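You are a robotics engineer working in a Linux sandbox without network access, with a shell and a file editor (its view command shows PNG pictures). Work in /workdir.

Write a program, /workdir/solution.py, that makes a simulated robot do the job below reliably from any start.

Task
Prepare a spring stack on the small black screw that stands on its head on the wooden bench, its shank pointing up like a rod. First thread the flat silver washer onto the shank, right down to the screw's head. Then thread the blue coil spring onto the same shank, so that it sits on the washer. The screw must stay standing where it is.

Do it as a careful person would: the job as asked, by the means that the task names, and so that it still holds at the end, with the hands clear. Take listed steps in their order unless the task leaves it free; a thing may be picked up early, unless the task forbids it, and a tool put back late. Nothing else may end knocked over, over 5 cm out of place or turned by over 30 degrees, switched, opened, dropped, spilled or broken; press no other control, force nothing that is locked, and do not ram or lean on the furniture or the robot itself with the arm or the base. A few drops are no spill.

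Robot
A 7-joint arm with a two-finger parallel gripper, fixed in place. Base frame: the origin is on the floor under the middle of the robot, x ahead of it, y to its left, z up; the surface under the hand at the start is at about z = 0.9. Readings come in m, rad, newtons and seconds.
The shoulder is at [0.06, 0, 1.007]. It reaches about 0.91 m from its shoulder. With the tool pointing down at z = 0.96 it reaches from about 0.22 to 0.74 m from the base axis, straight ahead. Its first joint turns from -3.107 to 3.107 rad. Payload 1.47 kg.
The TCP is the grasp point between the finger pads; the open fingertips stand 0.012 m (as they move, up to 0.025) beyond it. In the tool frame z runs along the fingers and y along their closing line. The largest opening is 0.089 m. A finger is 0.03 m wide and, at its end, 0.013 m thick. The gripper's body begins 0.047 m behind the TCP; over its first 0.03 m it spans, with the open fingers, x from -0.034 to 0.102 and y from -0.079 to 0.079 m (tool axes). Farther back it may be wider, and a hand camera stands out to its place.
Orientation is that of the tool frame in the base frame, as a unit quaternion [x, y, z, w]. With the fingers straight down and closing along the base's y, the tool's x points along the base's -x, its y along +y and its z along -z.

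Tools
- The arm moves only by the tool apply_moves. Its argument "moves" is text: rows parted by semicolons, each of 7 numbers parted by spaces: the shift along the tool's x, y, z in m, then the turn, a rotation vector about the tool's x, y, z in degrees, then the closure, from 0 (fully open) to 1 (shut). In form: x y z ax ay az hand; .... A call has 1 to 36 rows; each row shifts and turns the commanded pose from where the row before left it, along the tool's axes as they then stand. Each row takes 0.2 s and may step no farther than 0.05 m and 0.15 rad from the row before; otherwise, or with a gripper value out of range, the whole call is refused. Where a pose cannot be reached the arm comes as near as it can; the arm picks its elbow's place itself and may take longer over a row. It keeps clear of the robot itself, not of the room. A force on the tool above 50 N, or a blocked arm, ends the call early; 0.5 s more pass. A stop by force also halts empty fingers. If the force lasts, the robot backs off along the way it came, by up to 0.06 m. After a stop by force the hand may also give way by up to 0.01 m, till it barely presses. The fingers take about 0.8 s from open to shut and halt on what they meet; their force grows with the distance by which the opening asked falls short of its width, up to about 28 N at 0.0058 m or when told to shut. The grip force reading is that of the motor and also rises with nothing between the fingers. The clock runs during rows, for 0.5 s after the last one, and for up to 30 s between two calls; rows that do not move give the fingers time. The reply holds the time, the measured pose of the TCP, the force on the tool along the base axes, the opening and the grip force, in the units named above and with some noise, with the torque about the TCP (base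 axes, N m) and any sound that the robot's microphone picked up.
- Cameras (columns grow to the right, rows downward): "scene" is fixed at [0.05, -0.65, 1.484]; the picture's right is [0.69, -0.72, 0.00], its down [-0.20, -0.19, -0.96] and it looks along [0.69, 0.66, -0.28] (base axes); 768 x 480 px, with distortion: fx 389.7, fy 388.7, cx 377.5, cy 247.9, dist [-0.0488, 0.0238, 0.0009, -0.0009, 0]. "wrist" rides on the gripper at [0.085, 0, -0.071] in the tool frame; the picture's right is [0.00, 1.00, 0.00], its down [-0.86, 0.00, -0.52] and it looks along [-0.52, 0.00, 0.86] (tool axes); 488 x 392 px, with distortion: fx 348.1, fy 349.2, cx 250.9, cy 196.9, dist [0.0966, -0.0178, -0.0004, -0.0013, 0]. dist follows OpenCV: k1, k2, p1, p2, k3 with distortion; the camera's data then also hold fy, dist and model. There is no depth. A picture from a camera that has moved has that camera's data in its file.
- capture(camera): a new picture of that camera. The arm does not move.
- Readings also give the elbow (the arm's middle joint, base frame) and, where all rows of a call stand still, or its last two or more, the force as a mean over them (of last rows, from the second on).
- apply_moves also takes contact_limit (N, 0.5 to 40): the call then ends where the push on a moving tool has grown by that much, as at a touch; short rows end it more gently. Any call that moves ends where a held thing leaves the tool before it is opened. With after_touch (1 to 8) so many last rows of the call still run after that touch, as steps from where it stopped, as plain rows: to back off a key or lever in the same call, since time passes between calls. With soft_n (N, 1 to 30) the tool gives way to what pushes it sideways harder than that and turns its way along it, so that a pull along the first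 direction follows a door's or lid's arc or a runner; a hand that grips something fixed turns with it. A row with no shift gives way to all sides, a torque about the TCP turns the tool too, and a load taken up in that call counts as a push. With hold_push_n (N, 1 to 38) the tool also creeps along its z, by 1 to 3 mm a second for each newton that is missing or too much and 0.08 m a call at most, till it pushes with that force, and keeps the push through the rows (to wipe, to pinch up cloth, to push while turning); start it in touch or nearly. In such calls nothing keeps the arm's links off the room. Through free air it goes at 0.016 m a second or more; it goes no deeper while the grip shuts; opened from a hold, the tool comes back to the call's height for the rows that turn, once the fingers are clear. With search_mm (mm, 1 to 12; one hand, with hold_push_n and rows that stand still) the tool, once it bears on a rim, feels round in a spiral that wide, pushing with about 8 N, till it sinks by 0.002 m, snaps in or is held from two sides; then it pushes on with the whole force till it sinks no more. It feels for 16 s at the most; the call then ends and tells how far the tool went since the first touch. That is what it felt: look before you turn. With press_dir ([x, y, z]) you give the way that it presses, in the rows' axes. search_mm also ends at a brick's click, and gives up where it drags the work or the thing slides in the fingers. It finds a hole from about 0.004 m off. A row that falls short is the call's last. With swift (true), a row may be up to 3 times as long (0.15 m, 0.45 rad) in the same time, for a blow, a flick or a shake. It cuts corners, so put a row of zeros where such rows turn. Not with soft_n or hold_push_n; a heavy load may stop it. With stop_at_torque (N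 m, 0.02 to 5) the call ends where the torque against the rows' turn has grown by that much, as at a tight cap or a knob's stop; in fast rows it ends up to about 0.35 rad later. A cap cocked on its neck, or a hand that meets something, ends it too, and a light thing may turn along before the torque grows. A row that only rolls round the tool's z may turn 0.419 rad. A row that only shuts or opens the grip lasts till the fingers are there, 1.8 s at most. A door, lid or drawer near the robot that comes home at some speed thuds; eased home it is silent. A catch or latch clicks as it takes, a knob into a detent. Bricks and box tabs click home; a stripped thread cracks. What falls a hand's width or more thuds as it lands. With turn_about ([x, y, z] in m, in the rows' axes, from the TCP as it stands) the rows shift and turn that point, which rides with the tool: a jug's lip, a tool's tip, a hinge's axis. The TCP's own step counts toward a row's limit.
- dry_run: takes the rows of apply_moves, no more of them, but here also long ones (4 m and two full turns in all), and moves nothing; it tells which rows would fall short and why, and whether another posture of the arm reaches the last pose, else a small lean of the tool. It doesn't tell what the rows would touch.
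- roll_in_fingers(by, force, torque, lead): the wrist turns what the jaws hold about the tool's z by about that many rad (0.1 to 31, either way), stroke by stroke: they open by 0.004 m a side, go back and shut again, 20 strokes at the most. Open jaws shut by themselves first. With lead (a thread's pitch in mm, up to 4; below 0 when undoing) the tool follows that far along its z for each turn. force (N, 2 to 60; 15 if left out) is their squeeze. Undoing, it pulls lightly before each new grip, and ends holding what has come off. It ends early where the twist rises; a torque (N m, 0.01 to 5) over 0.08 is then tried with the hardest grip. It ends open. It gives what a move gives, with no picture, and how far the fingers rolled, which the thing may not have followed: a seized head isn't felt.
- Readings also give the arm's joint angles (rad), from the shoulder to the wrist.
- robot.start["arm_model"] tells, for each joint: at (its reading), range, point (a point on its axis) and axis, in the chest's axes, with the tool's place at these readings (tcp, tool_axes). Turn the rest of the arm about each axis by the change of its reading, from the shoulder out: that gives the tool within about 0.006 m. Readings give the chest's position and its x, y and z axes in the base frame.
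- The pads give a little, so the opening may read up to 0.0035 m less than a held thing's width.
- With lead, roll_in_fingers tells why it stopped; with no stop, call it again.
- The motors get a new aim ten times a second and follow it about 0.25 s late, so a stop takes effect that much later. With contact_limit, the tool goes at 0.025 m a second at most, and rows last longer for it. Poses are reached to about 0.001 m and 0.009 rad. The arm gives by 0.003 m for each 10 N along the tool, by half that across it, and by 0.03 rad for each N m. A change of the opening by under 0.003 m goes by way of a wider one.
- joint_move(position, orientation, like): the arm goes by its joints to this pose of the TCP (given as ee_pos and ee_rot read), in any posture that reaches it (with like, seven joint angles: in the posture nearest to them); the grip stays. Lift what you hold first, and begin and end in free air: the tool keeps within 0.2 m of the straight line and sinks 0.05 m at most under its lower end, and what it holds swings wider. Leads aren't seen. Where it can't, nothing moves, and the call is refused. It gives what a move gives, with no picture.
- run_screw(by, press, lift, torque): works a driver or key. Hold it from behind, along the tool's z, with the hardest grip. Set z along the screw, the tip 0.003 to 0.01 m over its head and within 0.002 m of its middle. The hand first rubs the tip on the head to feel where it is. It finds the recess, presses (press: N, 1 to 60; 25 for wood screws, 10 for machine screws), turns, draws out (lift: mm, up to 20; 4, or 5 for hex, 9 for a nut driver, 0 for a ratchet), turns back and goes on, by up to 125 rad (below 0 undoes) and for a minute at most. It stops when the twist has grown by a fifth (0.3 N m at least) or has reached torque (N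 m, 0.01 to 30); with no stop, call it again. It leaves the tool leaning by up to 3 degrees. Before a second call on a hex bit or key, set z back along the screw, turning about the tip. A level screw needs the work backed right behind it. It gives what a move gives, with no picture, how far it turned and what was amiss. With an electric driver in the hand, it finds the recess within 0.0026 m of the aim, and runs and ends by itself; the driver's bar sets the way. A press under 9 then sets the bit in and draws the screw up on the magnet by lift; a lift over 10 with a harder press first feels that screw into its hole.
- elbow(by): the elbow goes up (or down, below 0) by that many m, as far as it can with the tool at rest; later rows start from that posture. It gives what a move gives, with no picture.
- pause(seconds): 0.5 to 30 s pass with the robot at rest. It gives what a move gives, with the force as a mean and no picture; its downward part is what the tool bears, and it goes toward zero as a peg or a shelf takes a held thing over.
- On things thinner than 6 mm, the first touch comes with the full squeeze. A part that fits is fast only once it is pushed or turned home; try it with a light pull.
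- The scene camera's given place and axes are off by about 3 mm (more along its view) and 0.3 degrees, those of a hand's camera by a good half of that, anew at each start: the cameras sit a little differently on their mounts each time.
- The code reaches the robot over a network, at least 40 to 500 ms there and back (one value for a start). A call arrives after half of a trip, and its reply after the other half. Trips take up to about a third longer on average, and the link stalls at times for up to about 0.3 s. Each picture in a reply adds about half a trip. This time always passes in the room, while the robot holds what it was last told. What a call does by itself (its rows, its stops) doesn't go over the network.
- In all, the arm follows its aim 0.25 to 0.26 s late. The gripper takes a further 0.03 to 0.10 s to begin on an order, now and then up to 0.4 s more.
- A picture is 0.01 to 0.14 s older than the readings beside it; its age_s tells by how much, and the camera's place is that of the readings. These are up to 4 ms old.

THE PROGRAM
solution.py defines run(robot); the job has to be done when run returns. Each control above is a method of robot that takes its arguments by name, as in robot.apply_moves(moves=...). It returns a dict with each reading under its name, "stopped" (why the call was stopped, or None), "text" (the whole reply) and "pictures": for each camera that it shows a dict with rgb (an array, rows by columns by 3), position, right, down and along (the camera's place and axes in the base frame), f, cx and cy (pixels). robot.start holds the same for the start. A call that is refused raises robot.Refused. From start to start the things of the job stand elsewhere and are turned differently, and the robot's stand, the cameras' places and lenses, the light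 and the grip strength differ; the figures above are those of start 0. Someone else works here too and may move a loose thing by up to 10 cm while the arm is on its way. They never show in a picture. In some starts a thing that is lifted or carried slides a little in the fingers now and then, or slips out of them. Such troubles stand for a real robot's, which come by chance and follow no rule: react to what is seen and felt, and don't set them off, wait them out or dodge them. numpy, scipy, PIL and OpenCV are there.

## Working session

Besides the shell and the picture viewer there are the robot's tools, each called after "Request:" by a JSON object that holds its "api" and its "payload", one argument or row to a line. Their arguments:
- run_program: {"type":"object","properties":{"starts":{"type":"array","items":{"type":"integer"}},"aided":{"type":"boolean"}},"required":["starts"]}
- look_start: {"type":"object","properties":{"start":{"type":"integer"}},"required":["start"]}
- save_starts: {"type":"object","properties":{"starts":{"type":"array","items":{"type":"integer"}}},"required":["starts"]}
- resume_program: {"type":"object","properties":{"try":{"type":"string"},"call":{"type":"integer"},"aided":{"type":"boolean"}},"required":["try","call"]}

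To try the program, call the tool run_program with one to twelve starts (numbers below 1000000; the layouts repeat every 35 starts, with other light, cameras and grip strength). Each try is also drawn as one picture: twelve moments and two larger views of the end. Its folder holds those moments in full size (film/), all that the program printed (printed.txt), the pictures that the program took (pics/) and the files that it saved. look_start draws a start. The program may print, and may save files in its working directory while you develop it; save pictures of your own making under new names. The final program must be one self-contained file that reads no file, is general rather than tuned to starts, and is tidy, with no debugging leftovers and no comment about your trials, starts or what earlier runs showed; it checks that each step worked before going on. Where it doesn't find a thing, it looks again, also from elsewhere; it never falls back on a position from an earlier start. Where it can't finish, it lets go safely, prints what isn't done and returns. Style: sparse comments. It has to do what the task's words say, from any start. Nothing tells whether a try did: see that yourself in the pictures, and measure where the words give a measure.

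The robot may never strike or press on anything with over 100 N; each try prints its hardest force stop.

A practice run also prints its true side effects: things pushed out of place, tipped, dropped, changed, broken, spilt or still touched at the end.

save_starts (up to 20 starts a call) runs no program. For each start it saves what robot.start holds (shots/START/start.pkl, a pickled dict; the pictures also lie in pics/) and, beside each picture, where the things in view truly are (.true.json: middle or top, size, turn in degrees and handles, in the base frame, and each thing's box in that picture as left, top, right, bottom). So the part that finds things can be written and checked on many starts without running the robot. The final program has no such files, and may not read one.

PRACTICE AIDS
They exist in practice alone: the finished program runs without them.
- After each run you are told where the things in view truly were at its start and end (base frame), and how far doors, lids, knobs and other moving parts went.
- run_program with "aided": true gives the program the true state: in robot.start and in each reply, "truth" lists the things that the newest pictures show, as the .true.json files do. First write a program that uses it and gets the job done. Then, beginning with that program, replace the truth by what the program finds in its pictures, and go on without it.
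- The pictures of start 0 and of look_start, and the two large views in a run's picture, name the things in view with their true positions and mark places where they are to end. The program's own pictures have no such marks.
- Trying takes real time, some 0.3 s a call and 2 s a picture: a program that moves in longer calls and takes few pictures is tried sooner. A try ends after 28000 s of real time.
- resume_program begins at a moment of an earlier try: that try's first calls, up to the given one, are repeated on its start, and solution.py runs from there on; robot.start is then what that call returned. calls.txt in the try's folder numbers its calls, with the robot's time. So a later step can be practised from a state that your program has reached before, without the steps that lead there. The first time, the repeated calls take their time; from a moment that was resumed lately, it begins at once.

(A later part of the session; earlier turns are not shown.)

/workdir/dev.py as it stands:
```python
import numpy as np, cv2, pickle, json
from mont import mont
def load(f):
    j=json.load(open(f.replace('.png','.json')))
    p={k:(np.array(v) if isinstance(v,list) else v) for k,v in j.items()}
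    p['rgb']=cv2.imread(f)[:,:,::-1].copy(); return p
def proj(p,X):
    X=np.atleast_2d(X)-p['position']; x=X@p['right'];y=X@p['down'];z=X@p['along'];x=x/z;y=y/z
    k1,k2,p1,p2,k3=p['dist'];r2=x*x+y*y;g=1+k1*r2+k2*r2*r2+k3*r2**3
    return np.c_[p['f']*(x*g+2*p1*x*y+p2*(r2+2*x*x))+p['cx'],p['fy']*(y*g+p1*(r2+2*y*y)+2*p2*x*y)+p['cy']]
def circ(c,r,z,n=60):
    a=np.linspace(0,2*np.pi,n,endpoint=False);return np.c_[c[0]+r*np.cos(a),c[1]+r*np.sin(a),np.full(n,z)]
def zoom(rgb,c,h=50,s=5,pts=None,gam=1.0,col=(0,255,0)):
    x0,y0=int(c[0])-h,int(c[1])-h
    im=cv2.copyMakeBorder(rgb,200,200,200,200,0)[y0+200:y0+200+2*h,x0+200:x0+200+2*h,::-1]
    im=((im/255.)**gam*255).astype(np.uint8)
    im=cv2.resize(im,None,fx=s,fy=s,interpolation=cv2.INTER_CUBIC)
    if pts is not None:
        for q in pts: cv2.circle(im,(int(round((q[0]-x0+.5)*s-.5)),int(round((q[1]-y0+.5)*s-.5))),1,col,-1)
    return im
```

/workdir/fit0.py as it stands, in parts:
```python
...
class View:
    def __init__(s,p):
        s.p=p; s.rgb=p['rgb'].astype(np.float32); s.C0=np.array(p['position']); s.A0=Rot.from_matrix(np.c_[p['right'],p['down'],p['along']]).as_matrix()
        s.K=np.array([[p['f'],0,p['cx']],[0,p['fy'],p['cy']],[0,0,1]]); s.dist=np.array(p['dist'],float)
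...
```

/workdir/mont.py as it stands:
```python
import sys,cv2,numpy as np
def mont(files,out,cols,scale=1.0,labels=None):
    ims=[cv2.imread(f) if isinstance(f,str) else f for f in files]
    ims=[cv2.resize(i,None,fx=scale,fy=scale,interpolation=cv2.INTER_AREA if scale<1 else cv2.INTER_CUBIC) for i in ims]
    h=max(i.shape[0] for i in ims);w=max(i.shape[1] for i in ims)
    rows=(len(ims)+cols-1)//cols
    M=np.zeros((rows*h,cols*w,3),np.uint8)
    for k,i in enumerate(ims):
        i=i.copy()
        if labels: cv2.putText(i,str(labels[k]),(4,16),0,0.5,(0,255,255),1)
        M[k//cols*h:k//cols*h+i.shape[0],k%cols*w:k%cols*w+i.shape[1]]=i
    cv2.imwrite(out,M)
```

Request:
{"api": "run_program", "payload": {
  "starts": [20,32,4,16,23,30,9,14,17,7,3,28],
  "aided": true
}}

```text
start 20: the program ran to its end; ended at 30 s after 24 calls; force stops 0; side effects: none; picture: runs/006_start20/film.png
truly, at the start (base frame, m): washer middle [0.488, 0.262, 0.901], turned -133.0 degrees; cap screw middle [0.525, 0.162, 0.915], turned 116.0 degrees; die spring middle [0.569, -0.041, 0.919], turned -147.0 degrees; red shop rag middle [0.318, 0.346, 0.903]
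truly, at the end (base frame, m): washer middle [0.488, 0.262, 0.901], turned -133.0 degrees; cap screw middle [0.525, 0.162, 0.915], turned 116.0 degrees; die spring middle [0.569, -0.041, 0.919], turned -147.0 degrees; blue parts bin middle [0.699, -0.063, 0.93], turned -45.0 degrees; cracked rusty washer middle [0.691, -0.09, 0.905], turned 35.0 degrees; o-ring middle [0.721, 0.156, 0.902], turned -135.0 degrees; green parts bin middle [0.827, -0.19, 0.93], turned -45.0 degrees
like [-0.    -0.1    0.     1.412 -0.     1.831 -2.542]

start 32: the program ran to its end; ended at 36 s after 24 calls; force stops 0; side effects: none; picture: runs/006_start32/film.png
truly, at the start (base frame, m): washer middle [0.503, 0.303, 0.901], turned 86.0 degrees; cap screw middle [0.578, 0.178, 0.915], turned -62.0 degrees; die spring middle [0.486, 0.229, 0.919], turned -150.0 degrees; red shop rag middle [0.354, 0.382, 0.903]
truly, at the end (base frame, m): washer middle [0.503, 0.303, 0.901], turned 86.0 degrees; cap screw middle [0.578, 0.178, 0.915], turned -62.0 degrees; die spring middle [0.403, 0.181, 0.919], turned -138.0 degrees; red shop rag middle [0.354, 0.382, 0.903]; o-ring middle [0.766, 0.182, 0.902], turned -135.0 degrees; blue parts bin middle [0.745, -0.037, 0.93], turned -45.0 degrees; blue ink pad middle [0.735, 0.509, 0.906], turned -45.0 degrees; inspection stamp middle [0.82, 0.424, 0.934], turned -45.0 degrees; route card middle [0.58, 0.637, 0.901], turned -41.0 degrees; felt oil dauber middle [0.898, 0.347, 0.943], turned -135.0 degrees
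like [ 0.    -0.101  0.     1.412 -0.     1.83  -2.541]
MOVED die spring [0.486 0.229 0.919] [0.403 0.181 0.919] 35.7 [0.4857 0.2294 0.9889]

start 4: the program ran to its end; ended at 26 s after 24 calls; force stops 0; side effects: none; picture: runs/006_start4/film.png
truly, at the start (base frame, m): washer middle [0.515, 0.294, 0.901], turned 83.0 degrees; cap screw middle [0.472, 0.219, 0.915], turned -94.0 degrees; die spring middle [0.468, 0.041, 0.919], turned 179.0 degrees
truly, at the end (base frame, m): washer middle [0.515, 0.294, 0.901], turned 83.0 degrees; cap screw middle [0.472, 0.219, 0.915], turned -94.0 degrees; die spring middle [0.468, 0.041, 0.919], turned 179.0 degrees; blue parts bin middle [0.667, 0.031, 0.93], turned -45.0 degrees; left finishing bench drawer middle [0.541, 0.158, 0.778], slid to 0.0 (shut 0.0, open 0.415); red shop rag middle [0.283, 0.382, 0.903]
truly, parts that move: left finishing bench drawer slides from 0 (shut) to 415 (open) mm: 0 at the start, 0 to 0 on the way, 0 at the end
like [ 0.    -0.1    0.     1.41   0.     1.831 -2.541]

start 16: the program ran to its end; ended at 26 s after 24 calls; force stops 0; side effects: none; picture: runs/006_start16/film.png
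truly, at the start (base frame, m): washer middle [0.578, 0.226, 0.901], turned 27.0 degrees; cap screw middle [0.551, 0.11, 0.915], turned 105.0 degrees; die spring middle [0.515, 0.074, 0.919], turned 94.0 degrees; red shop rag middle [0.318, 0.346, 0.903]
truly, at the end (base frame, m): washer middle [0.578, 0.226, 0.901], turned 27.0 degrees; cap screw middle [0.551, 0.11, 0.915], turned 105.0 degrees; die spring middle [0.515, 0.074, 0.919], turned 94.0 degrees; o-ring middle [0.749, 0.128, 0.902], turned -135.0 degrees; blue parts bin middle [0.728, -0.091, 0.93], turned -45.0 degrees; red shop rag middle [0.318, 0.346, 0.903]; inspection stamp middle [0.785, 0.389, 0.934], turned -45.0 degrees; felt oil dauber middle [0.863, 0.311, 0.943], turned -135.0 degrees
like [ 0.    -0.1    0.     1.41   0.     1.831 -2.541]

start 23: the program ran to its end; ended at 32 s after 24 calls; force stops 0; side effects: none; picture: runs/006_start23/film.png
truly, at the start (base frame, m): washer middle [0.538, 0.329, 0.901], turned 75.0 degrees; cap screw middle [0.66, 0.151, 0.915], turned 52.0 degrees; die spring middle [0.33, 0.108, 0.919], turned 159.0 degrees; red shop rag middle [0.283, 0.311, 0.903]; o-ring middle [0.626, 0.18, 0.902], turned -135.0 degrees; route card middle [0.509, 0.566, 0.901], turned -41.0 degrees; blue ink pad middle [0.665, 0.438, 0.906], turned -45.0 degrees
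truly, at the end (base frame, m): washer middle [0.538, 0.329, 0.901], turned 75.0 degrees; cap screw middle [0.66, 0.151, 0.915], turned 52.0 degrees; die spring middle [0.33, 0.108, 0.919], turned 159.0 degrees; red shop rag middle [0.283, 0.311, 0.903]; o-ring middle [0.626, 0.18, 0.902], turned -135.0 degrees; blue parts bin middle [0.605, -0.04, 0.93], turned -45.0 degrees; cracked rusty washer middle [0.597, -0.067, 0.905], turned 35.0 degrees
like [ 0.    -0.1    0.     1.411 -0.     1.831 -2.541]

start 30: the program ran to its end; ended at 34 s after 24 calls; force stops 0; side effects: none; picture: runs/006_start30/film.png
truly, at the start (base frame, m): washer middle [0.699, 0.219, 0.901], turned -146.0 degrees; cap screw middle [0.68, 0.033, 0.915], turned 77.0 degrees; die spring middle [0.497, 0.226, 0.919], turned -15.0 degrees; blue parts bin middle [0.746, -0.039, 0.93], turned -45.0 degrees; cracked rusty washer middle [0.737, -0.066, 0.905], turned 35.0 degrees; cracked rusty washer middle [0.757, -0.007, 0.905], turned -95.0 degrees
truly, at the end (base frame, m): washer middle [0.699, 0.219, 0.901], turned -146.0 degrees; cap screw middle [0.68, 0.033, 0.915], turned 77.0 degrees; die spring middle [0.497, 0.226, 0.919], turned -15.0 degrees; red shop rag middle [0.354, 0.382, 0.903]; left finishing bench drawer middle [0.612, 0.158, 0.778], slid to 0.0 (shut 0.0, open 0.415); o-ring middle [0.767, 0.18, 0.902], turned -135.0 degrees; cracked rusty washer middle [0.757, -0.007, 0.905], turned -95.0 degrees; blue parts bin middle [0.746, -0.039, 0.93], turned -45.0 degrees; blue ink pad middle [0.735, 0.509, 0.906], turned -45.0 degrees; inspection stamp middle [0.82, 0.424, 0.934], turned -45.0 degrees; felt oil dauber middle [0.898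, 0.347, 0.943], turned -135.0 degrees; route card middle [0.58, 0.637, 0.901], turned -41.0 degrees
truly, parts that move: left finishing bench drawer slides from 0 (shut) to 415 (open) mm: 0 at the start, 0 to 0 on the way, 0 at the end
like [ 0.    -0.1    0.     1.41   0.     1.831 -2.541]

start 9: the program ran to its end; ended at 33 s after 24 calls; force stops 0; side effects: none; picture: runs/006_start9/film.png
truly, at the start (base frame, m): washer middle [0.638, 0.236, 0.901], turned 3.0 degrees; cap screw middle [0.689, 0.005, 0.915], turned 1.0 degrees; die spring middle [0.791, 0.066, 0.919], turned -168.0 degrees
truly, at the end (base frame, m): washer middle [0.638, 0.236, 0.901], turned 3.0 degrees; cap screw middle [0.689, 0.005, 0.915], turned 1.0 degrees; die spring middle [0.791, 0.066, 0.919], turned -168.0 degrees; o-ring middle [0.836, 0.112, 0.902], turned -135.0 degrees; cracked rusty washer middle [0.825, -0.075, 0.905], turned -95.0 degrees; blue parts bin middle [0.815, -0.107, 0.93], turned -45.0 degrees; cracked rusty washer middle [0.806, -0.134, 0.905], turned 35.0 degrees; felt oil pad middle [1.011, 0.234, 0.91], turned -135.0 degrees; inspection stamp middle [0.856, 0.389, 0.934], turned -45.0 degrees; paint brush middle [1.041, -0.093, 0.908], turned -42.0 degrees; green parts bin middle [0.942, -0.235, 0.93], turned -45.0 degrees; blue ink pad middle [0.771, 0.474, 0.906], turned -45.0 degrees; steel cup middle [1.153, 0.12, 0.943], turned -135.0 degrees
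like [-0.    -0.1    0.     1.411  0.     1.831 -2.542]

start 14: the program ran to its end; ended at 38 s after 24 calls; force stops 0; side effects: none; picture: runs/006_start14/film.png
truly, at the start (base frame, m): washer middle [0.624, 0.123, 0.901], turned 14.0 degrees; cap screw middle [0.643, 0.067, 0.915], turned -130.0 degrees; die spring middle [0.547, -0.162, 0.919], turned -140.0 degrees
truly, at the end (base frame, m): die spring middle [0.547, -0.162, 0.919], turned -140.0 degrees; cracked rusty washer middle [0.684, -0.154, 0.905], turned 35.0 degrees; blue parts bin middle [0.692, -0.127, 0.93], turned -45.0 degrees; cracked rusty washer middle [0.703, -0.095, 0.905], turned -95.0 degrees; green parts bin middle [0.82, -0.254, 0.93], turned -45.0 degrees; o-ring middle [0.713, 0.093, 0.902], turned -135.0 degrees; left finishing bench drawer middle [0.541, 0.087, 0.778], slid to 0.0 (shut 0.0, open 0.415); paint brush middle [0.919, -0.112, 0.908], turned -42.0 degrees
truly, parts that move: left finishing bench drawer slides from 0 (shut) to 415 (open) mm: 0 at the start, 0 to 0 on the way, 0 at the end
like [ 0.    -0.1    0.     1.41  -0.     1.831 -2.541]

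start 17: the program ran to its end; ended at 27 s after 24 calls; force stops 0; side effects: none; picture: runs/006_start17/film.png
truly, at the start (base frame, m): washer middle [0.597, 0.321, 0.901], turned 16.0 degrees; cap screw middle [0.599, 0.148, 0.915], turned 95.0 degrees; die spring middle [0.491, 0.216, 0.919], turned 79.0 degrees; red shop rag middle [0.354, 0.382, 0.903]; blue parts bin middle [0.657, -0.05, 0.93], turned -45.0 degrees
truly, at the end (base frame, m): washer middle [0.597, 0.321, 0.901], turned 16.0 degrees; cap screw middle [0.599, 0.148, 0.915], turned 95.0 degrees; die spring middle [0.436, 0.185, 0.919], turned 70.0 degrees; o-ring middle [0.678, 0.169, 0.902], turned -135.0 degrees; red shop rag middle [0.354, 0.382, 0.903]; blue parts bin middle [0.657, -0.05, 0.93], turned -45.0 degrees; blue ink pad middle [0.735, 0.509, 0.906], turned -45.0 degrees; inspection stamp middle [0.82, 0.424, 0.934], turned -45.0 degrees; felt oil dauber middle [0.898, 0.347, 0.943], turned -135.0 degrees; route card middle [0.58, 0.637, 0.901], turned -41.0 degrees
like [-0.    -0.1    0.     1.41   0.     1.831 -2.542]
MOVED die spring [0.491 0.216 0.919] [0.436 0.185 0.919] 26.9 [0.4907 0.2146 0.9888]

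start 7: the program ran to its end; ended at 34 s after 24 calls; force stops 0; side effects: none; picture: runs/006_start7/film.png
truly, at the start (base frame, m): washer middle [0.625, 0.34, 0.901], turned 104.0 degrees; cap screw middle [0.582, 0.161, 0.915], turned 36.0 degrees; die spring middle [0.496, -0.034, 0.919], turned -134.0 degrees; blue parts bin middle [0.658, 0.021, 0.93], turned -45.0 degrees; cracked rusty washer middle [0.649, -0.006, 0.905], turned 35.0 degrees; cracked rusty washer middle [0.668, 0.053, 0.905], turned -95.0 degrees; green parts bin middle [0.785, -0.106, 0.93], turned -45.0 degrees
truly, at the end (base frame, m): washer middle [0.625, 0.34, 0.901], turned 104.0 degrees; cap screw middle [0.582, 0.161, 0.915], turned 36.0 degrees; die spring middle [0.496, -0.034, 0.919], turned -134.0 degrees; cracked rusty washer middle [0.649, -0.006, 0.905], turned 35.0 degrees; blue parts bin middle [0.658, 0.021, 0.93], turned -45.0 degrees; green parts bin middle [0.785, -0.106, 0.93], turned -45.0 degrees; o-ring middle [0.679, 0.241, 0.902], turned -135.0 degrees; paint brush middle [0.884, 0.036, 0.908], turned -42.0 degrees
like [-0.    -0.1    0.     1.411 -0.     1.831 -2.542]

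start 3: the program ran to its end; ended at 31 s after 24 calls; force stops 0; side effects: none; picture: runs/006_start3/film.png
truly, at the start (base frame, m): washer middle [0.728, 0.252, 0.901], turned -105.0 degrees; cap screw middle [0.726, 0.158, 0.915], turned 2.0 degrees; die spring middle [0.719, 0.031, 0.919], turned -147.0 degrees; red shop rag middle [0.354, 0.311, 0.903]
truly, at the end (base frame, m): washer middle [0.728, 0.252, 0.901], turned -105.0 degrees; cap screw middle [0.726, 0.158, 0.915], turned 2.0 degrees; die spring middle [0.719, 0.031, 0.919], turned -147.0 degrees; o-ring middle [0.761, 0.116, 0.902], turned -135.0 degrees; cracked rusty washer middle [0.75, -0.071, 0.905], turned -95.0 degrees; blue parts bin middle [0.74, -0.103, 0.93], turned -45.0 degrees; cracked rusty washer middle [0.731, -0.13, 0.905], turned 35.0 degrees; paint brush middle [0.966, -0.089, 0.908], turned -42.0 degrees; felt oil dauber middle [0.898, 0.276, 0.943], turned -135.0 degrees; green parts bin middle [0.867, -0.23, 0.93], turned -45.0 degrees; felt oil pad middle [0.976, 0.198, 0.91], turned -135.0 degrees; inspection stamp middle [0.82, 0.354, 0.934], turned -45.0 degrees; steel cup middle [1.117, 0.085, 0.943], turned -135.0 degrees; blue ink pad middle [0.735, 0.439, 0.906], turned -45.0 degrees
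like [ 0.    -0.1    0.     1.411  0.     1.831 -2.541]

start 28: the program ran to its end; ended at 33 s after 24 calls; force stops 0; side effects: none; picture: runs/006_start28/film.png
truly, at the start (base frame, m): washer middle [0.576, 0.121, 0.901], turned 5.0 degrees; cap screw middle [0.58, -0.04, 0.915], turned 17.0 degrees; die spring middle [0.553, 0.003, 0.919], turned 50.0 degrees
truly, at the end (base frame, m): washer middle [0.576, 0.121, 0.901], turned 5.0 degrees; cap screw middle [0.58, -0.04, 0.915], turned 17.0 degrees; die spring middle [0.553, 0.003, 0.919], turned 50.0 degrees; cracked rusty washer middle [0.67, -0.087, 0.905], turned -95.0 degrees; blue parts bin middle [0.659, -0.119, 0.93], turned -45.0 degrees; o-ring middle [0.68, 0.1, 0.902], turned -135.0 degrees; cracked rusty washer middle [0.65, -0.146, 0.905], turned 35.0 degrees; left finishing bench drawer middle [0.612, 0.087, 0.778], slid to 0.0 (shut 0.0, open 0.415); green parts bin middle [0.786, -0.246, 0.93], turned -45.0 degrees; paint brush middle [0.885, -0.105, 0.908], turned -42.0 degrees; red shop rag middle [0.354, 0.311, 0.903]; felt oil dauber middle [0.898, 0.276, 0.943], turned -135.0 degrees; inspection stamp middle [0.82, 0.354, 0.934], turned -45.0 degrees
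truly, parts that move: left finishing bench drawer slides from 0 (shut) to 415 (open) mm: 0 at the start, 0 to 0 on the way, 0 at the end
like [ 0.    -0.1    0.     1.411 -0.     1.831 -2.542]
```

```bash
cd /workdir; python3 -c "
from mont import *
import glob
f=[];l=[]
for s in (20,32,4,30,14):
    g=sorted(glob.glob(f'runs/006_start{s}/pics/*wrist.png'))[1:]
    f+=[g[i] for i in (0,1,2,6,8)];l+=[s]*5
mont(f,'v/a.png',5,0.8,l)
"
```

```text
(no output)
```

View /workdir/v/a.png

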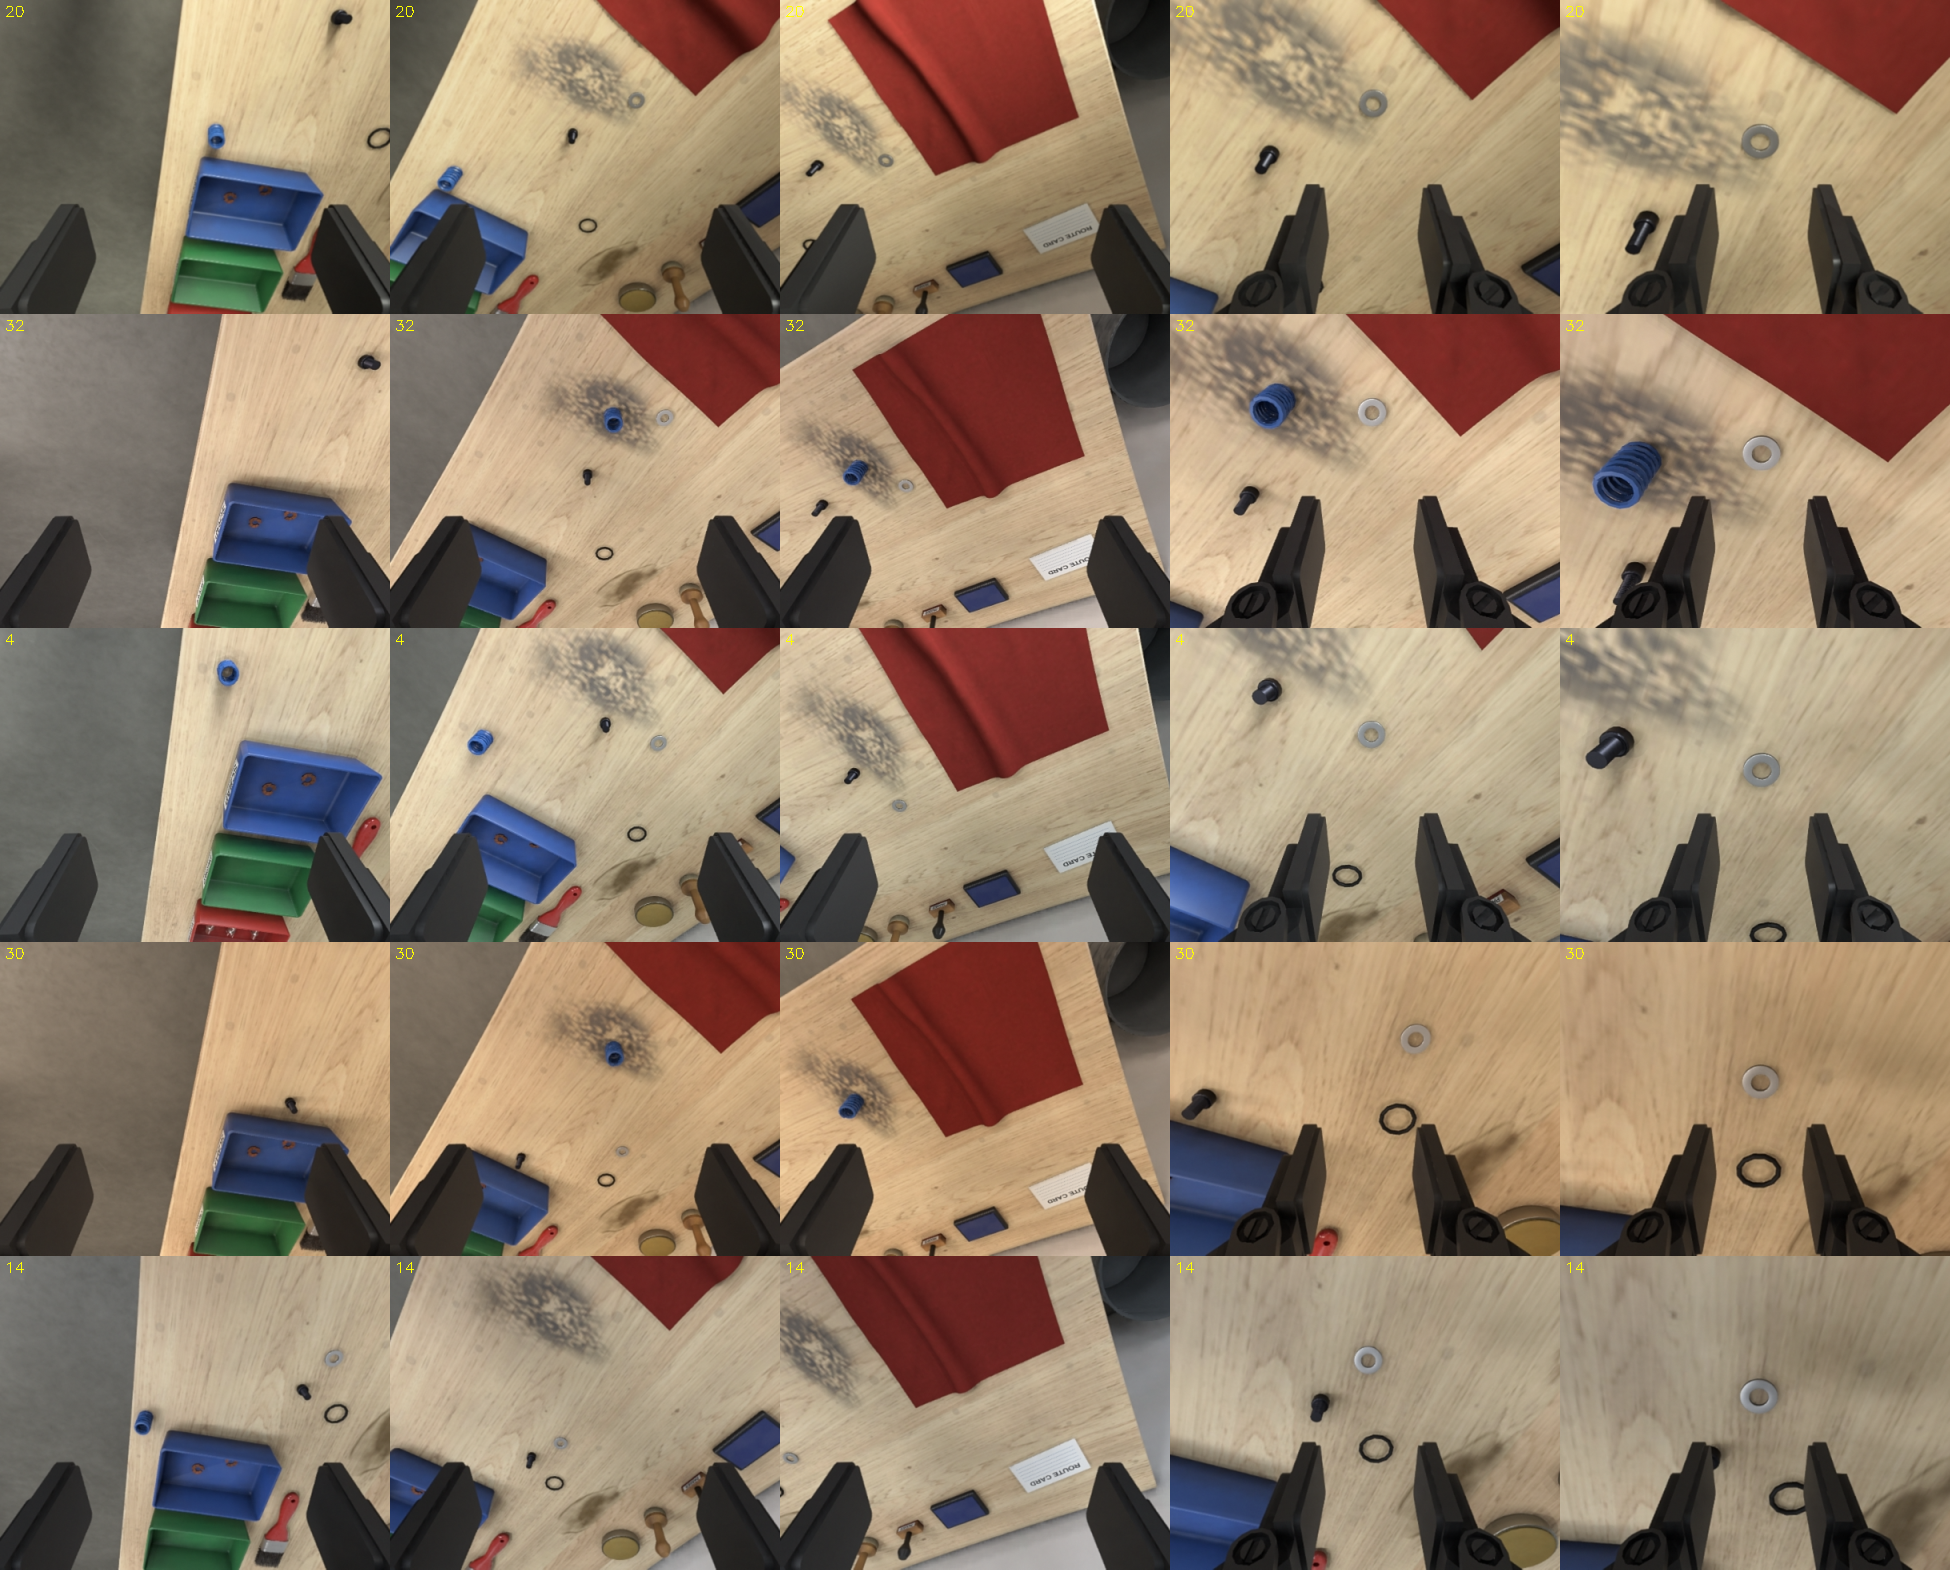

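```bash
cd /workdir; mkdir -p src; cat > src/a_vision.py <<'E'
"""Thread a washer and then a coil spring onto a screw that stands on its head."""
from collections import namedtuple

import cv2
import numpy as np
from scipy import ndimage
from scipy.optimize import least_squares
from scipy.spatial.transform import Rotation

BENCH = 0.9
UP = np.array([0.0, 0.0, 1.0])
OPEN = 0.089
TIP = 0.025          # fingertips beyond the TCP when the hand is nearly shut
HEAD_TOP = 0.0095
SHANK_TOP = 0.0295

# Outlines are coaxial cylinders (radius, bottom, top), measured from the part's foot.
Part = namedtuple('Part', 'name cylinders hole radius height')
SCREW = Part('screw', ((0.0079, 0.0008, HEAD_TOP), (0.005, HEAD_TOP, SHANK_TOP)), 0, 0.008, SHANK_TOP)
WASHER = Part('washer', ((0.012, 0.0025, 0.0025),), 0.0062, 0.012, 0.0025)
SPRING = Part('spring', ((0.0122, 0.0008, 0.0368),), 0, 0.0125, 0.038)

Fit = namedtuple('Fit', 'foot axis quality x')


def unit(v):
    return v / np.linalg.norm(v, axis=-1, keepdims=True)


def turn(vector):
    return cv2.Rodrigues(np.asarray(vector, float))[0]


def heading(angle):
    return np.array([np.cos(angle), np.sin(angle), 0.0])


def on_bench(xy, height=0.0):
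    return np.array([xy[0], xy[1], BENCH + height])


def apart(a, b):
    return float(np.hypot(a[0] - b[0], a[1] - b[1]))


def ring(radius, z, count):
    a = np.arange(count) * 2 * np.pi / count
    return np.c_[radius * np.cos(a), radius * np.sin(a), np.full(count, z)]


def basis(axis):
    side = unit(np.cross(axis, np.eye(3)[np.argmin(np.abs(axis))]))
    return np.c_[side, np.cross(axis, side), axis]


def miss(eye, rays, cylinders):
    """By how much rays pass outside cylinders that stand on the origin (below 0: inside)."""
    slope = rays[..., :2] / rays[..., 2:]
    gaps = []
    for radius, bottom, top in cylinders:
        q = eye[..., :2] + (bottom - eye[..., 2:]) * slope
        t = np.clip(-(q * slope).sum(-1) / ((slope * slope).sum(-1) + 1e-12), 0, top - bottom)
        gaps.append(np.linalg.norm(q + t[..., None] * slope, axis=-1) - radius)
    return np.min(gaps, axis=0)


def sample(image, uv):
    return ndimage.map_coordinates(image, [uv[..., 1], uv[..., 0]], order=1, mode='nearest')


class View:
    """A wrist picture with its camera and its colour cues, taken relative to the wood."""

    def __init__(self, picture, tcp, tool, width, mount):
        self.tcp, self.tool = tcp, tool
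        self.given_eye = np.array(picture['position'], float)
        axes = np.c_[picture['right'], picture['down'], picture['along']]
        self.given_axes = Rotation.from_matrix(axes).as_matrix()
        self.focal = np.array([picture['f'], picture.get('fy', picture['f'])])
        self.centre = np.array([picture['cx'], picture['cy']])
        self.dist = np.array(picture.get('dist', np.zeros(5)), float)
        self.set_mount(mount)

        rgb = cv2.GaussianBlur(np.asarray(picture['rgb'], np.float32), (0, 0), 0.6)
        self.size = np.array(rgb.shape[1::-1])
        red, green, blue = rgb.transpose(2, 0, 1)
        level = rgb.max(axis=2)
        tint = np.log((blue + 12) / (red + 12))
        leaf = np.log((green + 12) / (red + 12))
        wood = (level > 0.75 * np.percentile(level, 90)) & (tint < -0.08) & (tint > -0.9) & (leaf > -0.45)
        if wood.sum() < 500:
            wood = level >= np.median(level)
        self.level = level / max(np.median(level[wood]), 1.0)
        self.tint = tint - np.median(tint[wood])
        self.leaf = leaf - np.median(leaf[wood])
        self.blue = np.clip((self.tint - 0.55) / 0.4, 0, 1)
        self.dark = np.clip(np.log(0.8 / (self.level + 0.01)) / 1.1, 0, 1) * (1 - self.blue)
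        self.clear = self.beside_fingers(width)

    def set_mount(self, mount):
        self.eye = self.given_eye + self.given_axes @ mount[:3]
        self.axes = self.given_axes @ turn(mount[3:])

    def distort(self, n):
        k1, k2, p1, p2, k3 = self.dist
        x, y = n[..., 0], n[..., 1]
        r2 = x * x + y * y
        gain = 1 + r2 * (k1 + r2 * (k2 + r2 * k3))
        return np.stack([x * gain + 2 * p1 * x * y + p2 * (r2 + 2 * x * x),
                         y * gain + p1 * (r2 + 2 * y * y) + 2 * p2 * x * y], axis=-1)

    def project(self, points):
        c = (points - self.eye) @ self.axes
        n = np.clip(c[..., :2] / np.maximum(c[..., 2:], 1e-3), -1.2, 1.2)
        return self.distort(n) * self.focal + self.centre

    def camera_rays(self, uv):
        seen = (uv - self.centre) / self.focal
        n = seen.copy()
        for _ in range(8):
            n += seen - self.distort(n)
        return np.concatenate([n, np.ones_like(n[..., :1])], axis=-1)

    def at_height(self, uv, z):
        rays = self.camera_rays(uv) @ self.axes.T
        return self.eye + rays * (z - self.eye[2]) / np.minimum(rays[..., 2:], -1e-3)

    def scale(self, point):
        return self.focal[0] / max((point - self.eye) @ self.axes[:, 2], 0.02)

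    def inside(self, uv):
        return ((uv > 2) & (uv < self.size - 3)).all(axis=-1)

    def shows(self, uv):
        return self.inside(uv) & (sample(self.clear, uv) > 0.5)

    def beside_fingers(self, width):
        clear = np.ones(self.level.shape, np.float32)
        tip = TIP - 0.013 * (width / OPEN) ** 3
        for side in (-1, 1):
            corners = [(x, side * (width / 2 + y), tip + z) for x in (-0.017, 0.018)
                       for y, z in ((-0.002, 0.002), (0.01, 0.002), (-0.002, -0.07), (0.042, -0.06))]
            uv = self.project(self.tcp + np.array(corners) @ self.tool.T)
            cv2.fillConvexPoly(clear, cv2.convexHull(uv.astype(np.int32)), 0)
        return clear

    def cue(self, part):
        """An image in which the part stands out by about 1 from the wood."""
        if part.name == 'screw':
            return -self.level / 0.6
        if part.name == 'spring':
            return self.tint * np.minimum(self.level + 0.1, 0.6) / 0.7
        return self.tint / 0.28

    def things(self):
        """Mask of whatever is plainly not bench: strong colours and small dark things."""
        dark = (self.level < 0.33) & (self.clear > 0.5)
        labels, _ = ndimage.label(dark)
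        small = np.bincount(labels.ravel()) < 0.03 * dark.size
        coloured = (self.tint > 0.7) | (self.leaf > 0.4) | (self.leaf < -0.45)
        mask = cv2.morphologyEx((coloured | (dark & small[labels])).astype(np.uint8),
                                cv2.MORPH_CLOSE, np.ones((7, 7), np.uint8))
        return ndimage.binary_dilation(ndimage.binary_fill_holes(mask), iterations=2)


def outline(view, part, foot, axis):
    """Points on the part's outline in the picture, their outward normals, and which are on its hole."""
    frame = basis(axis)
    rims = [(c, 1) for c in part.cylinders]
    if part.hole:
        rims.append(((part.hole, part.height, part.height), -1))
    found = []
    for (radius, bottom, top), sign in rims:
        corners = view.project(foot + np.r_[ring(radius, bottom, 48), ring(radius, top, 48)] @ frame.T)
        hull = cv2.convexHull(corners.astype(np.float32))[:, 0].astype(float)
        hull = np.r_[hull, hull[:1]]
        length = np.r_[0, np.cumsum(np.linalg.norm(np.diff(hull, axis=0), axis=1))]
        at = np.linspace(0, length[-1], int(np.clip(length[-1] / 1.5, 16, 200)), endpoint=False)
        uv = np.c_[np.interp(at, length, hull[:, 0]), np.interp(at, length, hull[:, 1])]
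        tangent = np.roll(uv, -1, axis=0) - np.roll(uv, 1, axis=0)
        normal = unit(np.c_[tangent[:, 1], -tangent[:, 0]] + 1e-9)
        normal *= np.sign(((uv - uv.mean(axis=0)) * normal).sum())
        rays = view.camera_rays(uv + 1.5 * normal) @ view.axes.T @ frame
        keep = (sign < 0) | (miss((view.eye - foot) @ frame, rays, part.cylinders) > 0.6 / view.scale(foot))
        found.append((uv[keep], sign * normal[keep], np.full(keep.sum(), sign < 0)))
    return [np.concatenate(column) for column in zip(*found)]


def find_edges(view, part, uv, normal, reach):
    """The strongest step of the part's cue along each normal, and whether it is a sound one."""
    t = np.arange(-reach - 3, reach + 3.01, 0.25)
    line = uv[:, None] + t[None, :, None] * normal[:, None]
    slope = -4 * ndimage.gaussian_filter1d(sample(view.cue(part), line), 2.5, axis=1, order=1)
    best = (slope * (1 - 0.3 * (t / reach) ** 2))[:, 12:-12].argmax(axis=1) + 12
    row = np.arange(len(uv))
    for _ in range(3):
        best += np.sign(slope[row, best + 1] - slope[row, best - 1]).astype(int) * (
            np.maximum(slope[row, best + 1], slope[row, best - 1]) > slope[row, best])
    a, b, c = (slope[row, best + k] for k in (-1, 0, 1))
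    shift = t[best] + 0.125 * np.clip((a - c) / np.minimum(a - 2 * b + c, -1e-9), -1, 1)
    edge = uv + shift[:, None] * normal
    sound = (b > 0.09) & view.inside(edge)
    if part.name == 'washer':
        sound &= np.minimum(sample(view.level, edge + 2 * normal), sample(view.level, edge - 2 * normal)) > 0.3
    if part.name == 'spring':
        sound &= sample(view.tint, edge - 2 * normal) > 0.6
    return edge, sound


def edge_errors(view, part, foot, axis, rays, in_hole):
    frame = basis(axis)
    gaps = miss((view.eye - foot) @ frame, rays @ view.axes.T @ frame, part.cylinders)
    return np.where(in_hole, part.hole - part.radius - gaps, gaps) * view.scale(foot)


def fit_outline(views, part, place, spread, reach=0.004, select=None):
    """Fit the part's outline to the edges in some views.

    place(x) gives its foot and axis for the unknowns x, which start at 0 and have the given spread.
    """
    spread = np.r_[spread, 0.3]          # the last unknown is the swelling of the outline by blur
    x = np.zeros(len(spread))
    tolerance = 1.3 if part.name == 'spring' else 0.8
    quality = 0.0
    for share in (1, 0.5, 0, 0):
        foot, axis = place(x * spread)
        edges, total = [], 0
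        for view in views:
            uv, normal, in_hole = outline(view, part, foot, axis)
            if select:
                keep = select(view, uv, normal, in_hole)
                uv, normal, in_hole = uv[keep], normal[keep], in_hole[keep]
            edge, sound = find_edges(view, part, uv, normal, max(2.0, share * reach * view.scale(foot)))
            edges.append((view, view.camera_rays(edge[sound]), in_hole[sound]))
            total += len(uv)
        if sum(len(rays) for _, rays, _ in edges) < 12:
            return Fit(foot, axis, 0.0, x * spread)

        def errors(x):
            value = x * spread
            foot, axis = place(value)
            return np.concatenate([edge_errors(v, part, foot, axis, rays, in_hole)
                                   for v, rays, in_hole in edges]) - value[-1]

        x = least_squares(lambda x: np.r_[errors(x), 0.4 * x], x, loss='cauchy',
                          f_scale=tolerance * (0.6 + 1.5 * share), max_nfev=20).x
        quality = np.sum(np.abs(errors(x)) < tolerance) / total
    return Fit(*place(x * spread), quality, x * spread)


def fit_standing(views, part, foot, reach=0.004, select=None):
    return fit_outline(views, part, lambda x: (foot + np.r_[x[:2], 0], UP), [0.01, 0.01], reach, select)


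def score_solid(view, part, feet):
    image = view.dark if part.name == 'screw' else view.blue
    heights = [(r, z) for r, bottom, top in part.cylinders for z in np.linspace(bottom, top, 3)]
    inner = view.project(feet[:, None] + np.vstack([ring(r - 0.002, z, 5) for r, z in heights]))
    around = np.vstack([ring(r + 0.0035, z, 12) for r, z in heights])
    eye = (view.eye - feet)[:, None]
    outside = miss(eye, around - eye, part.cylinders) > 0.002
    outer = view.project(feet[:, None] + around)
    within = (sample(image, inner) * view.shows(inner)).mean(axis=1)
    without = np.where(view.shows(outer), sample(image, outer), 0.7)
    return within - (without * outside).sum(axis=1) / np.maximum(outside.sum(axis=1), 1)


def score_ring(view, part, feet):
    uv = [view.project(feet[:, None] + ring(r, part.height, 12)) for r in (0.003, 0.009, 0.0152)]
    hole, face, around = (sample(view.cue(part), points) for points in uv)
    level = sample(view.level, uv[1])
    step = np.clip(np.minimum(face - hole, face - around), -0.5, 0.8)
    plain = (face.max(axis=1) < 2.6) & (level.min(axis=1) > 0.35) & view.shows(uv[1]).all(axis=1)
    return (step.mean(axis=1) / 0.8 - 0.5 * face.std(axis=1)) * plain


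def detect(view, part):
    """Places in reach where the part seems to stand or lie flat on the bench, the best first."""
    stride = int(np.clip(0.0016 * view.focal[0] / (view.eye[2] - BENCH), 1, 4))
    uv = np.mgrid[0:view.size[0]:stride, 0:view.size[1]:stride].reshape(2, -1).T
    column, row = uv.T
    window = int(0.06 * view.focal[0] / (view.eye[2] - BENCH)) | 1
    if part.name == 'washer':
        cue = np.clip(view.cue(part), -1, 2)
        local = cv2.blur(cue, (window // 3 | 1,) * 2) - cv2.blur(cue, (window,) * 2)
        likely = (local > 0.1) & (view.blue < 0.5) & (view.level > 0.3)
    else:
        image = view.dark if part.name == 'screw' else view.blue
        likely = (image > 0.6) & (cv2.blur(image, (window, window)) < 0.65)
    uv = uv[likely[row, column] & (view.clear[row, column] > 0.5)].astype(float)
    feet = view.at_height(uv, BENCH + (part.height if part.hole else part.height / 2))
    feet[:, 2] = BENCH
    feet = feet[np.hypot(feet[:, 0], feet[:, 1]) < 0.9]
    if not len(feet):
        return []
    scores = (score_ring if part.hole else score_solid)(view, part, feet)
    found = []
    for _ in range(3):
        best = scores.argmax()
        if scores[best] < (0.2 if part.hole else 0.4):
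            break
        fit = fit_standing([view], part, feet[best], 0.003)
        found.append((scores[best], fit))
        scores[np.linalg.norm(feet - feet[best], axis=1) < 0.02] = -1
    return found
E
cat > tdet.py <<'E'
import sys,glob,pickle,json,time
sys.path.insert(0,'src')
from a_vision import *
NM={'screw':'cap screw','washer':'washer','spring':'die spring'}
def data():
    for s in range(35):
        d=pickle.load(open(f'shots/{s}/start.pkl','rb')); p=d['pictures']['wrist'] if 'pictures' in d else d['wrist']
        T={t['name']:t['centre'] for t in json.load(open(f'shots/{s}/pics/000_scene.true.json'))['things']}
        yield f's{s}',p,d,T
    for f in sorted(glob.glob('runs/006_*/log.pkl')):
        s=int(f.split('start')[1].split('/')[0])
        T={t['name']:t['centre'] for t in json.load(open(f'shots/{s}/pics/000_scene.true.json'))['things']}
        for i,(tag,rep,st) in enumerate(pickle.load(open(f,'rb'))):
            T.update({t['name']:t['centre'] for t in rep['truth']})
            yield f'r{s}.{i}',rep['pictures']['wrist'],st,dict(T)
def view(p,st): return View(p,np.array(st['ee_pos']),Rotation.from_quat(st['ee_rot']).as_matrix(),st['width'],np.zeros(6))
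if __name__=='__main__':
    R={k:dict(tp=[],fp=[],ms=[]) for k in NM};t0=time.time();n=0
    for tag,p,st,T in data():
        v=view(p,st);n+=1
        for part in (SCREW,WASHER,SPRING):
            tr=on_bench(T[NM[part.name]]);hit=False
            vis=v.shows(v.project(tr+np.r_[ring(part.radius,0,8),ring(part.radius,part.height,8)])).all()
            for sc,f in detect(v,part):
                if apart(f.foot,tr)<0.012: hit=True;R[part.name]['tp'].append((round(f.quality,2),round(sc,2),tag,bool(vis),round(apart(f.foot,tr)*1e3,1)))
                else: R[part.name]['fp'].append((round(f.quality,2),round(sc,2),tag,np.round(f.foot[:2],2).tolist()))
            if vis and not hit: R[part.name]['ms'].append(tag)
    print((time.time()-t0)/n)
    fl=lambda L:' '.join(str(tuple(float(y) if isinstance(y,np.floating) else y for y in x)) for x in L)
    for k,r in R.items():
        tp=[x for x in r['tp'] if x[3]]
        print(k,len(tp),'miss',r['ms']);print(' low q',fl(sorted(tp)[:8]));print(' low sc',fl(sorted(tp,key=lambda x:x[1])[:8]));print(' fp',len(r['fp']),fl(sorted(r['fp'])[::-1][:8]));print(' fp sc',fl(sorted(r['fp'],key=lambda x:-x[1])[:6]));print(' maxerr',max(x[4] for x in tp))
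E
python3 tdet.py
```

```text
0.7449759145022771
screw 111 miss []
 low q (0.9, 0.96, 's7', True, 1.9) (0.95, 0.82, 'r16.4', True, 2.7) (0.95, 0.89, 's4', True, 3.6) (0.97, 0.81, 's17', True, 1.3) (0.98, 0.85, 'r17.0', True, 1.3) (0.98, 0.92, 'r7.0', True, 1.3) (0.99, 0.82, 'r4.8', True, 1.2) (0.99, 0.83, 'r16.6', True, 3.7)
 low sc (1.0, 0.4, 's1', True, 2.5) (1.0, 0.46, 'r32.11', True, 2.0) (1.0, 0.71, 'r20.6', True, 0.7) (1.0, 0.72, 'r20.2', True, 1.6) (1.0, 0.78, 'r4.2', True, 1.9) (1.0, 0.79, 'r3.4', True, 2.2) (1.0, 0.79, 'r4.5', True, 0.9) (1.0, 0.79, 'r4.6', True, 1.1)
 fp 77 (0.78, 0.59, 's25', [0.35, 0.16]) (0.78, 0.52, 'r4.0', [0.47, 0.04]) (0.75, 0.43, 's29', [0.34, 0.05]) (0.74, 0.84, 'r28.3', [0.56, 0.0]) (0.61, 0.49, 'r4.1', [0.67, 0.46]) (0.59, 0.52, 'r7.1', [0.67, 0.46]) (0.59, 0.42, 'r14.1', [0.61, 0.45]) (0.51, 0.42, 'r28.10', [0.55, -0.02])
 fp sc (0.74, 0.84, 'r28.3', [0.56, 0.0]) (0.46, 0.65, 'r14.2', [0.78, 0.35]) (0.31, 0.61, 'r28.5', [0.56, -0.0]) (0.41, 0.6, 's33', [0.77, 0.36]) (0.43, 0.6, 'r23.2', [0.77, 0.36]) (0.43, 0.6, 'r7.2', [0.77, 0.43])
 maxerr 5.1
washer 86 miss []
 low q (0.8, 0.699999988079071, 'r17.2', True, 0.6) (0.83, 0.9900000095367432, 'r7.8', True, 0.9) (0.86, 0.5699999928474426, 's8', True, 2.9) (0.86, 0.9900000095367432, 'r9.7', True, 1.5) (0.88, 0.9100000262260437, 'r32.10', True, 4.7) (0.88, 0.9700000286102295, 'r30.9', True, 4.4) (0.88, 0.9900000095367432, 'r4.5', True, 1.6) (0.9, 0.6700000166893005, 's24', True, 3.2)
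 low sc (1.0, 0.4699999988079071, 's33', True, 1.3) (0.98, 0.5199999809265137, 's21', True, 4.3) (0.86, 0.5699999928474426, 's8', True, 2.9) (1.0, 0.5699999928474426, 's19', True, 2.5) (0.98, 0.6200000047683716, 'r7.2', True, 4.4) (0.96, 0.6700000166893005, 's5', True, 2.8) (0.9, 0.6700000166893005, 's24', True, 3.2) (1.0, 0.6700000166893005, 'r3.1', True, 4.1)
 fp 4 (0.11, 0.20999999344348907, 'r20.6', [0.43, 0.17]) (0.1, 0.23000000417232513, 'r23.10', [0.39, 0.14]) (0.09, 0.20999999344348907, 'r32.11', [0.46, 0.21]) (0.0, 0.20999999344348907, 'r20.4', [0.43, 0.17])
 fp sc (0.1, 0.23000000417232513, 'r23.10', [0.39, 0.14]) (0.0, 0.20999999344348907, 'r20.4', [0.43, 0.17]) (0.11, 0.20999999344348907, 'r20.6', [0.43, 0.17]) (0.09, 0.20999999344348907, 'r32.11', [0.46, 0.21])
 maxerr 5.1
spring 91 miss []
 low q (0.46, 0.42, 'r32.2', True, 9.7) (0.55, 0.47, 's18', True, 11.2) (0.74, 0.59, 'r3.4', True, 2.4) (0.86, 0.93, 'r7.11', True, 0.6) (0.87, 0.75, 'r14.10', True, 2.0) (0.88, 0.71, 'r3.3', True, 2.9) (0.88, 0.82, 'r9.10', True, 1.1) (0.88, 0.9, 'r20.10', True, 1.3)
 low sc (1.0, 0.42, 's9', True, 2.4) (0.46, 0.42, 'r32.2', True, 9.7) (1.0, 0.44, 'r4.0', True, 1.8) (0.55, 0.47, 's18', True, 11.2) (1.0, 0.49, 's6', True, 3.0) (1.0, 0.5, 'r28.3', True, 0.4) (1.0, 0.54, 's25', True, 2.9) (0.94, 0.55, 'r9.1', True, 2.0)
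 fp 74 (0.53, 0.51, 's12', [0.78, -0.11]) (0.49, 0.43, 'r7.1', [0.56, 0.0]) (0.49, 0.43, 'r17.1', [0.57, -0.08]) (0.49, 0.42, 'r17.0', [0.65, -0.16]) (0.48, 0.47, 's22', [0.65, 0.08]) (0.48, 0.42, 's19', [0.59, -0.05]) (0.48, 0.41, 's4', [0.68, -0.08]) (0.47, 0.48, 'r17.0', [0.57, -0.07])
 fp sc (0.41, 0.56, 'r23.0', [0.64, 0.06]) (0.39, 0.55, 's27', [0.61, -0.13]) (0.41, 0.54, 's7', [0.66, -0.08]) (0.53, 0.51, 's12', [0.78, -0.11]) (0.19, 0.51, 'r7.0', [0.7, 0.11]) (0.0, 0.5, 's31', [0.74, 0.08])
 maxerr 11.2
```

```bash
cd /workdir; cat > t1.py <<'E'
from tdet import *
from dev import zoom,mont
want={'r32.2':SPRING,'s18':SPRING,'r3.4':SPRING,'s9':SPRING,'r4.0':SPRING,'r28.3':SPRING,'s25':SPRING,'s1':SCREW,'r32.11':SCREW,'r17.2':WASHER,'s33':WASHER,'r7.8':WASHER}
A=[];B=[];C=[];big=[]
for tag,p,st,T in data():
    if tag in want:
        v=view(p,st);part=want[tag];c=v.project(on_bench(T[NM[part.name]],part.height/2))
        g=lambda x:np.repeat(np.clip(x*255,0,255).astype(np.uint8)[...,None],3,2)
        A.append(zoom(p['rgb'],c,40,2));B.append(zoom(g(v.tint/1.5),c,40,2));C.append(zoom(g(v.dark),c,40,2))
    if tag in ('r28.3','r20.8','r14.0','r30.1'):
        v=view(p,st);im=p['rgb'][:,:,::-1].copy();im[v.things()]//=2;im[v.things(),1]+=120;im[v.clear<.5,2]=200;big.append(im)
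mont(A+B+C,'v/a.png',12);mont(big,'v/b.png',4)
a=cv2.imread('v/a.png');b=cv2.imread('v/b.png');cv2.imwrite('v/a.png',np.vstack([a,b[:,:1920]]))
E
python3 t1.py
```

```text
(no output)
```

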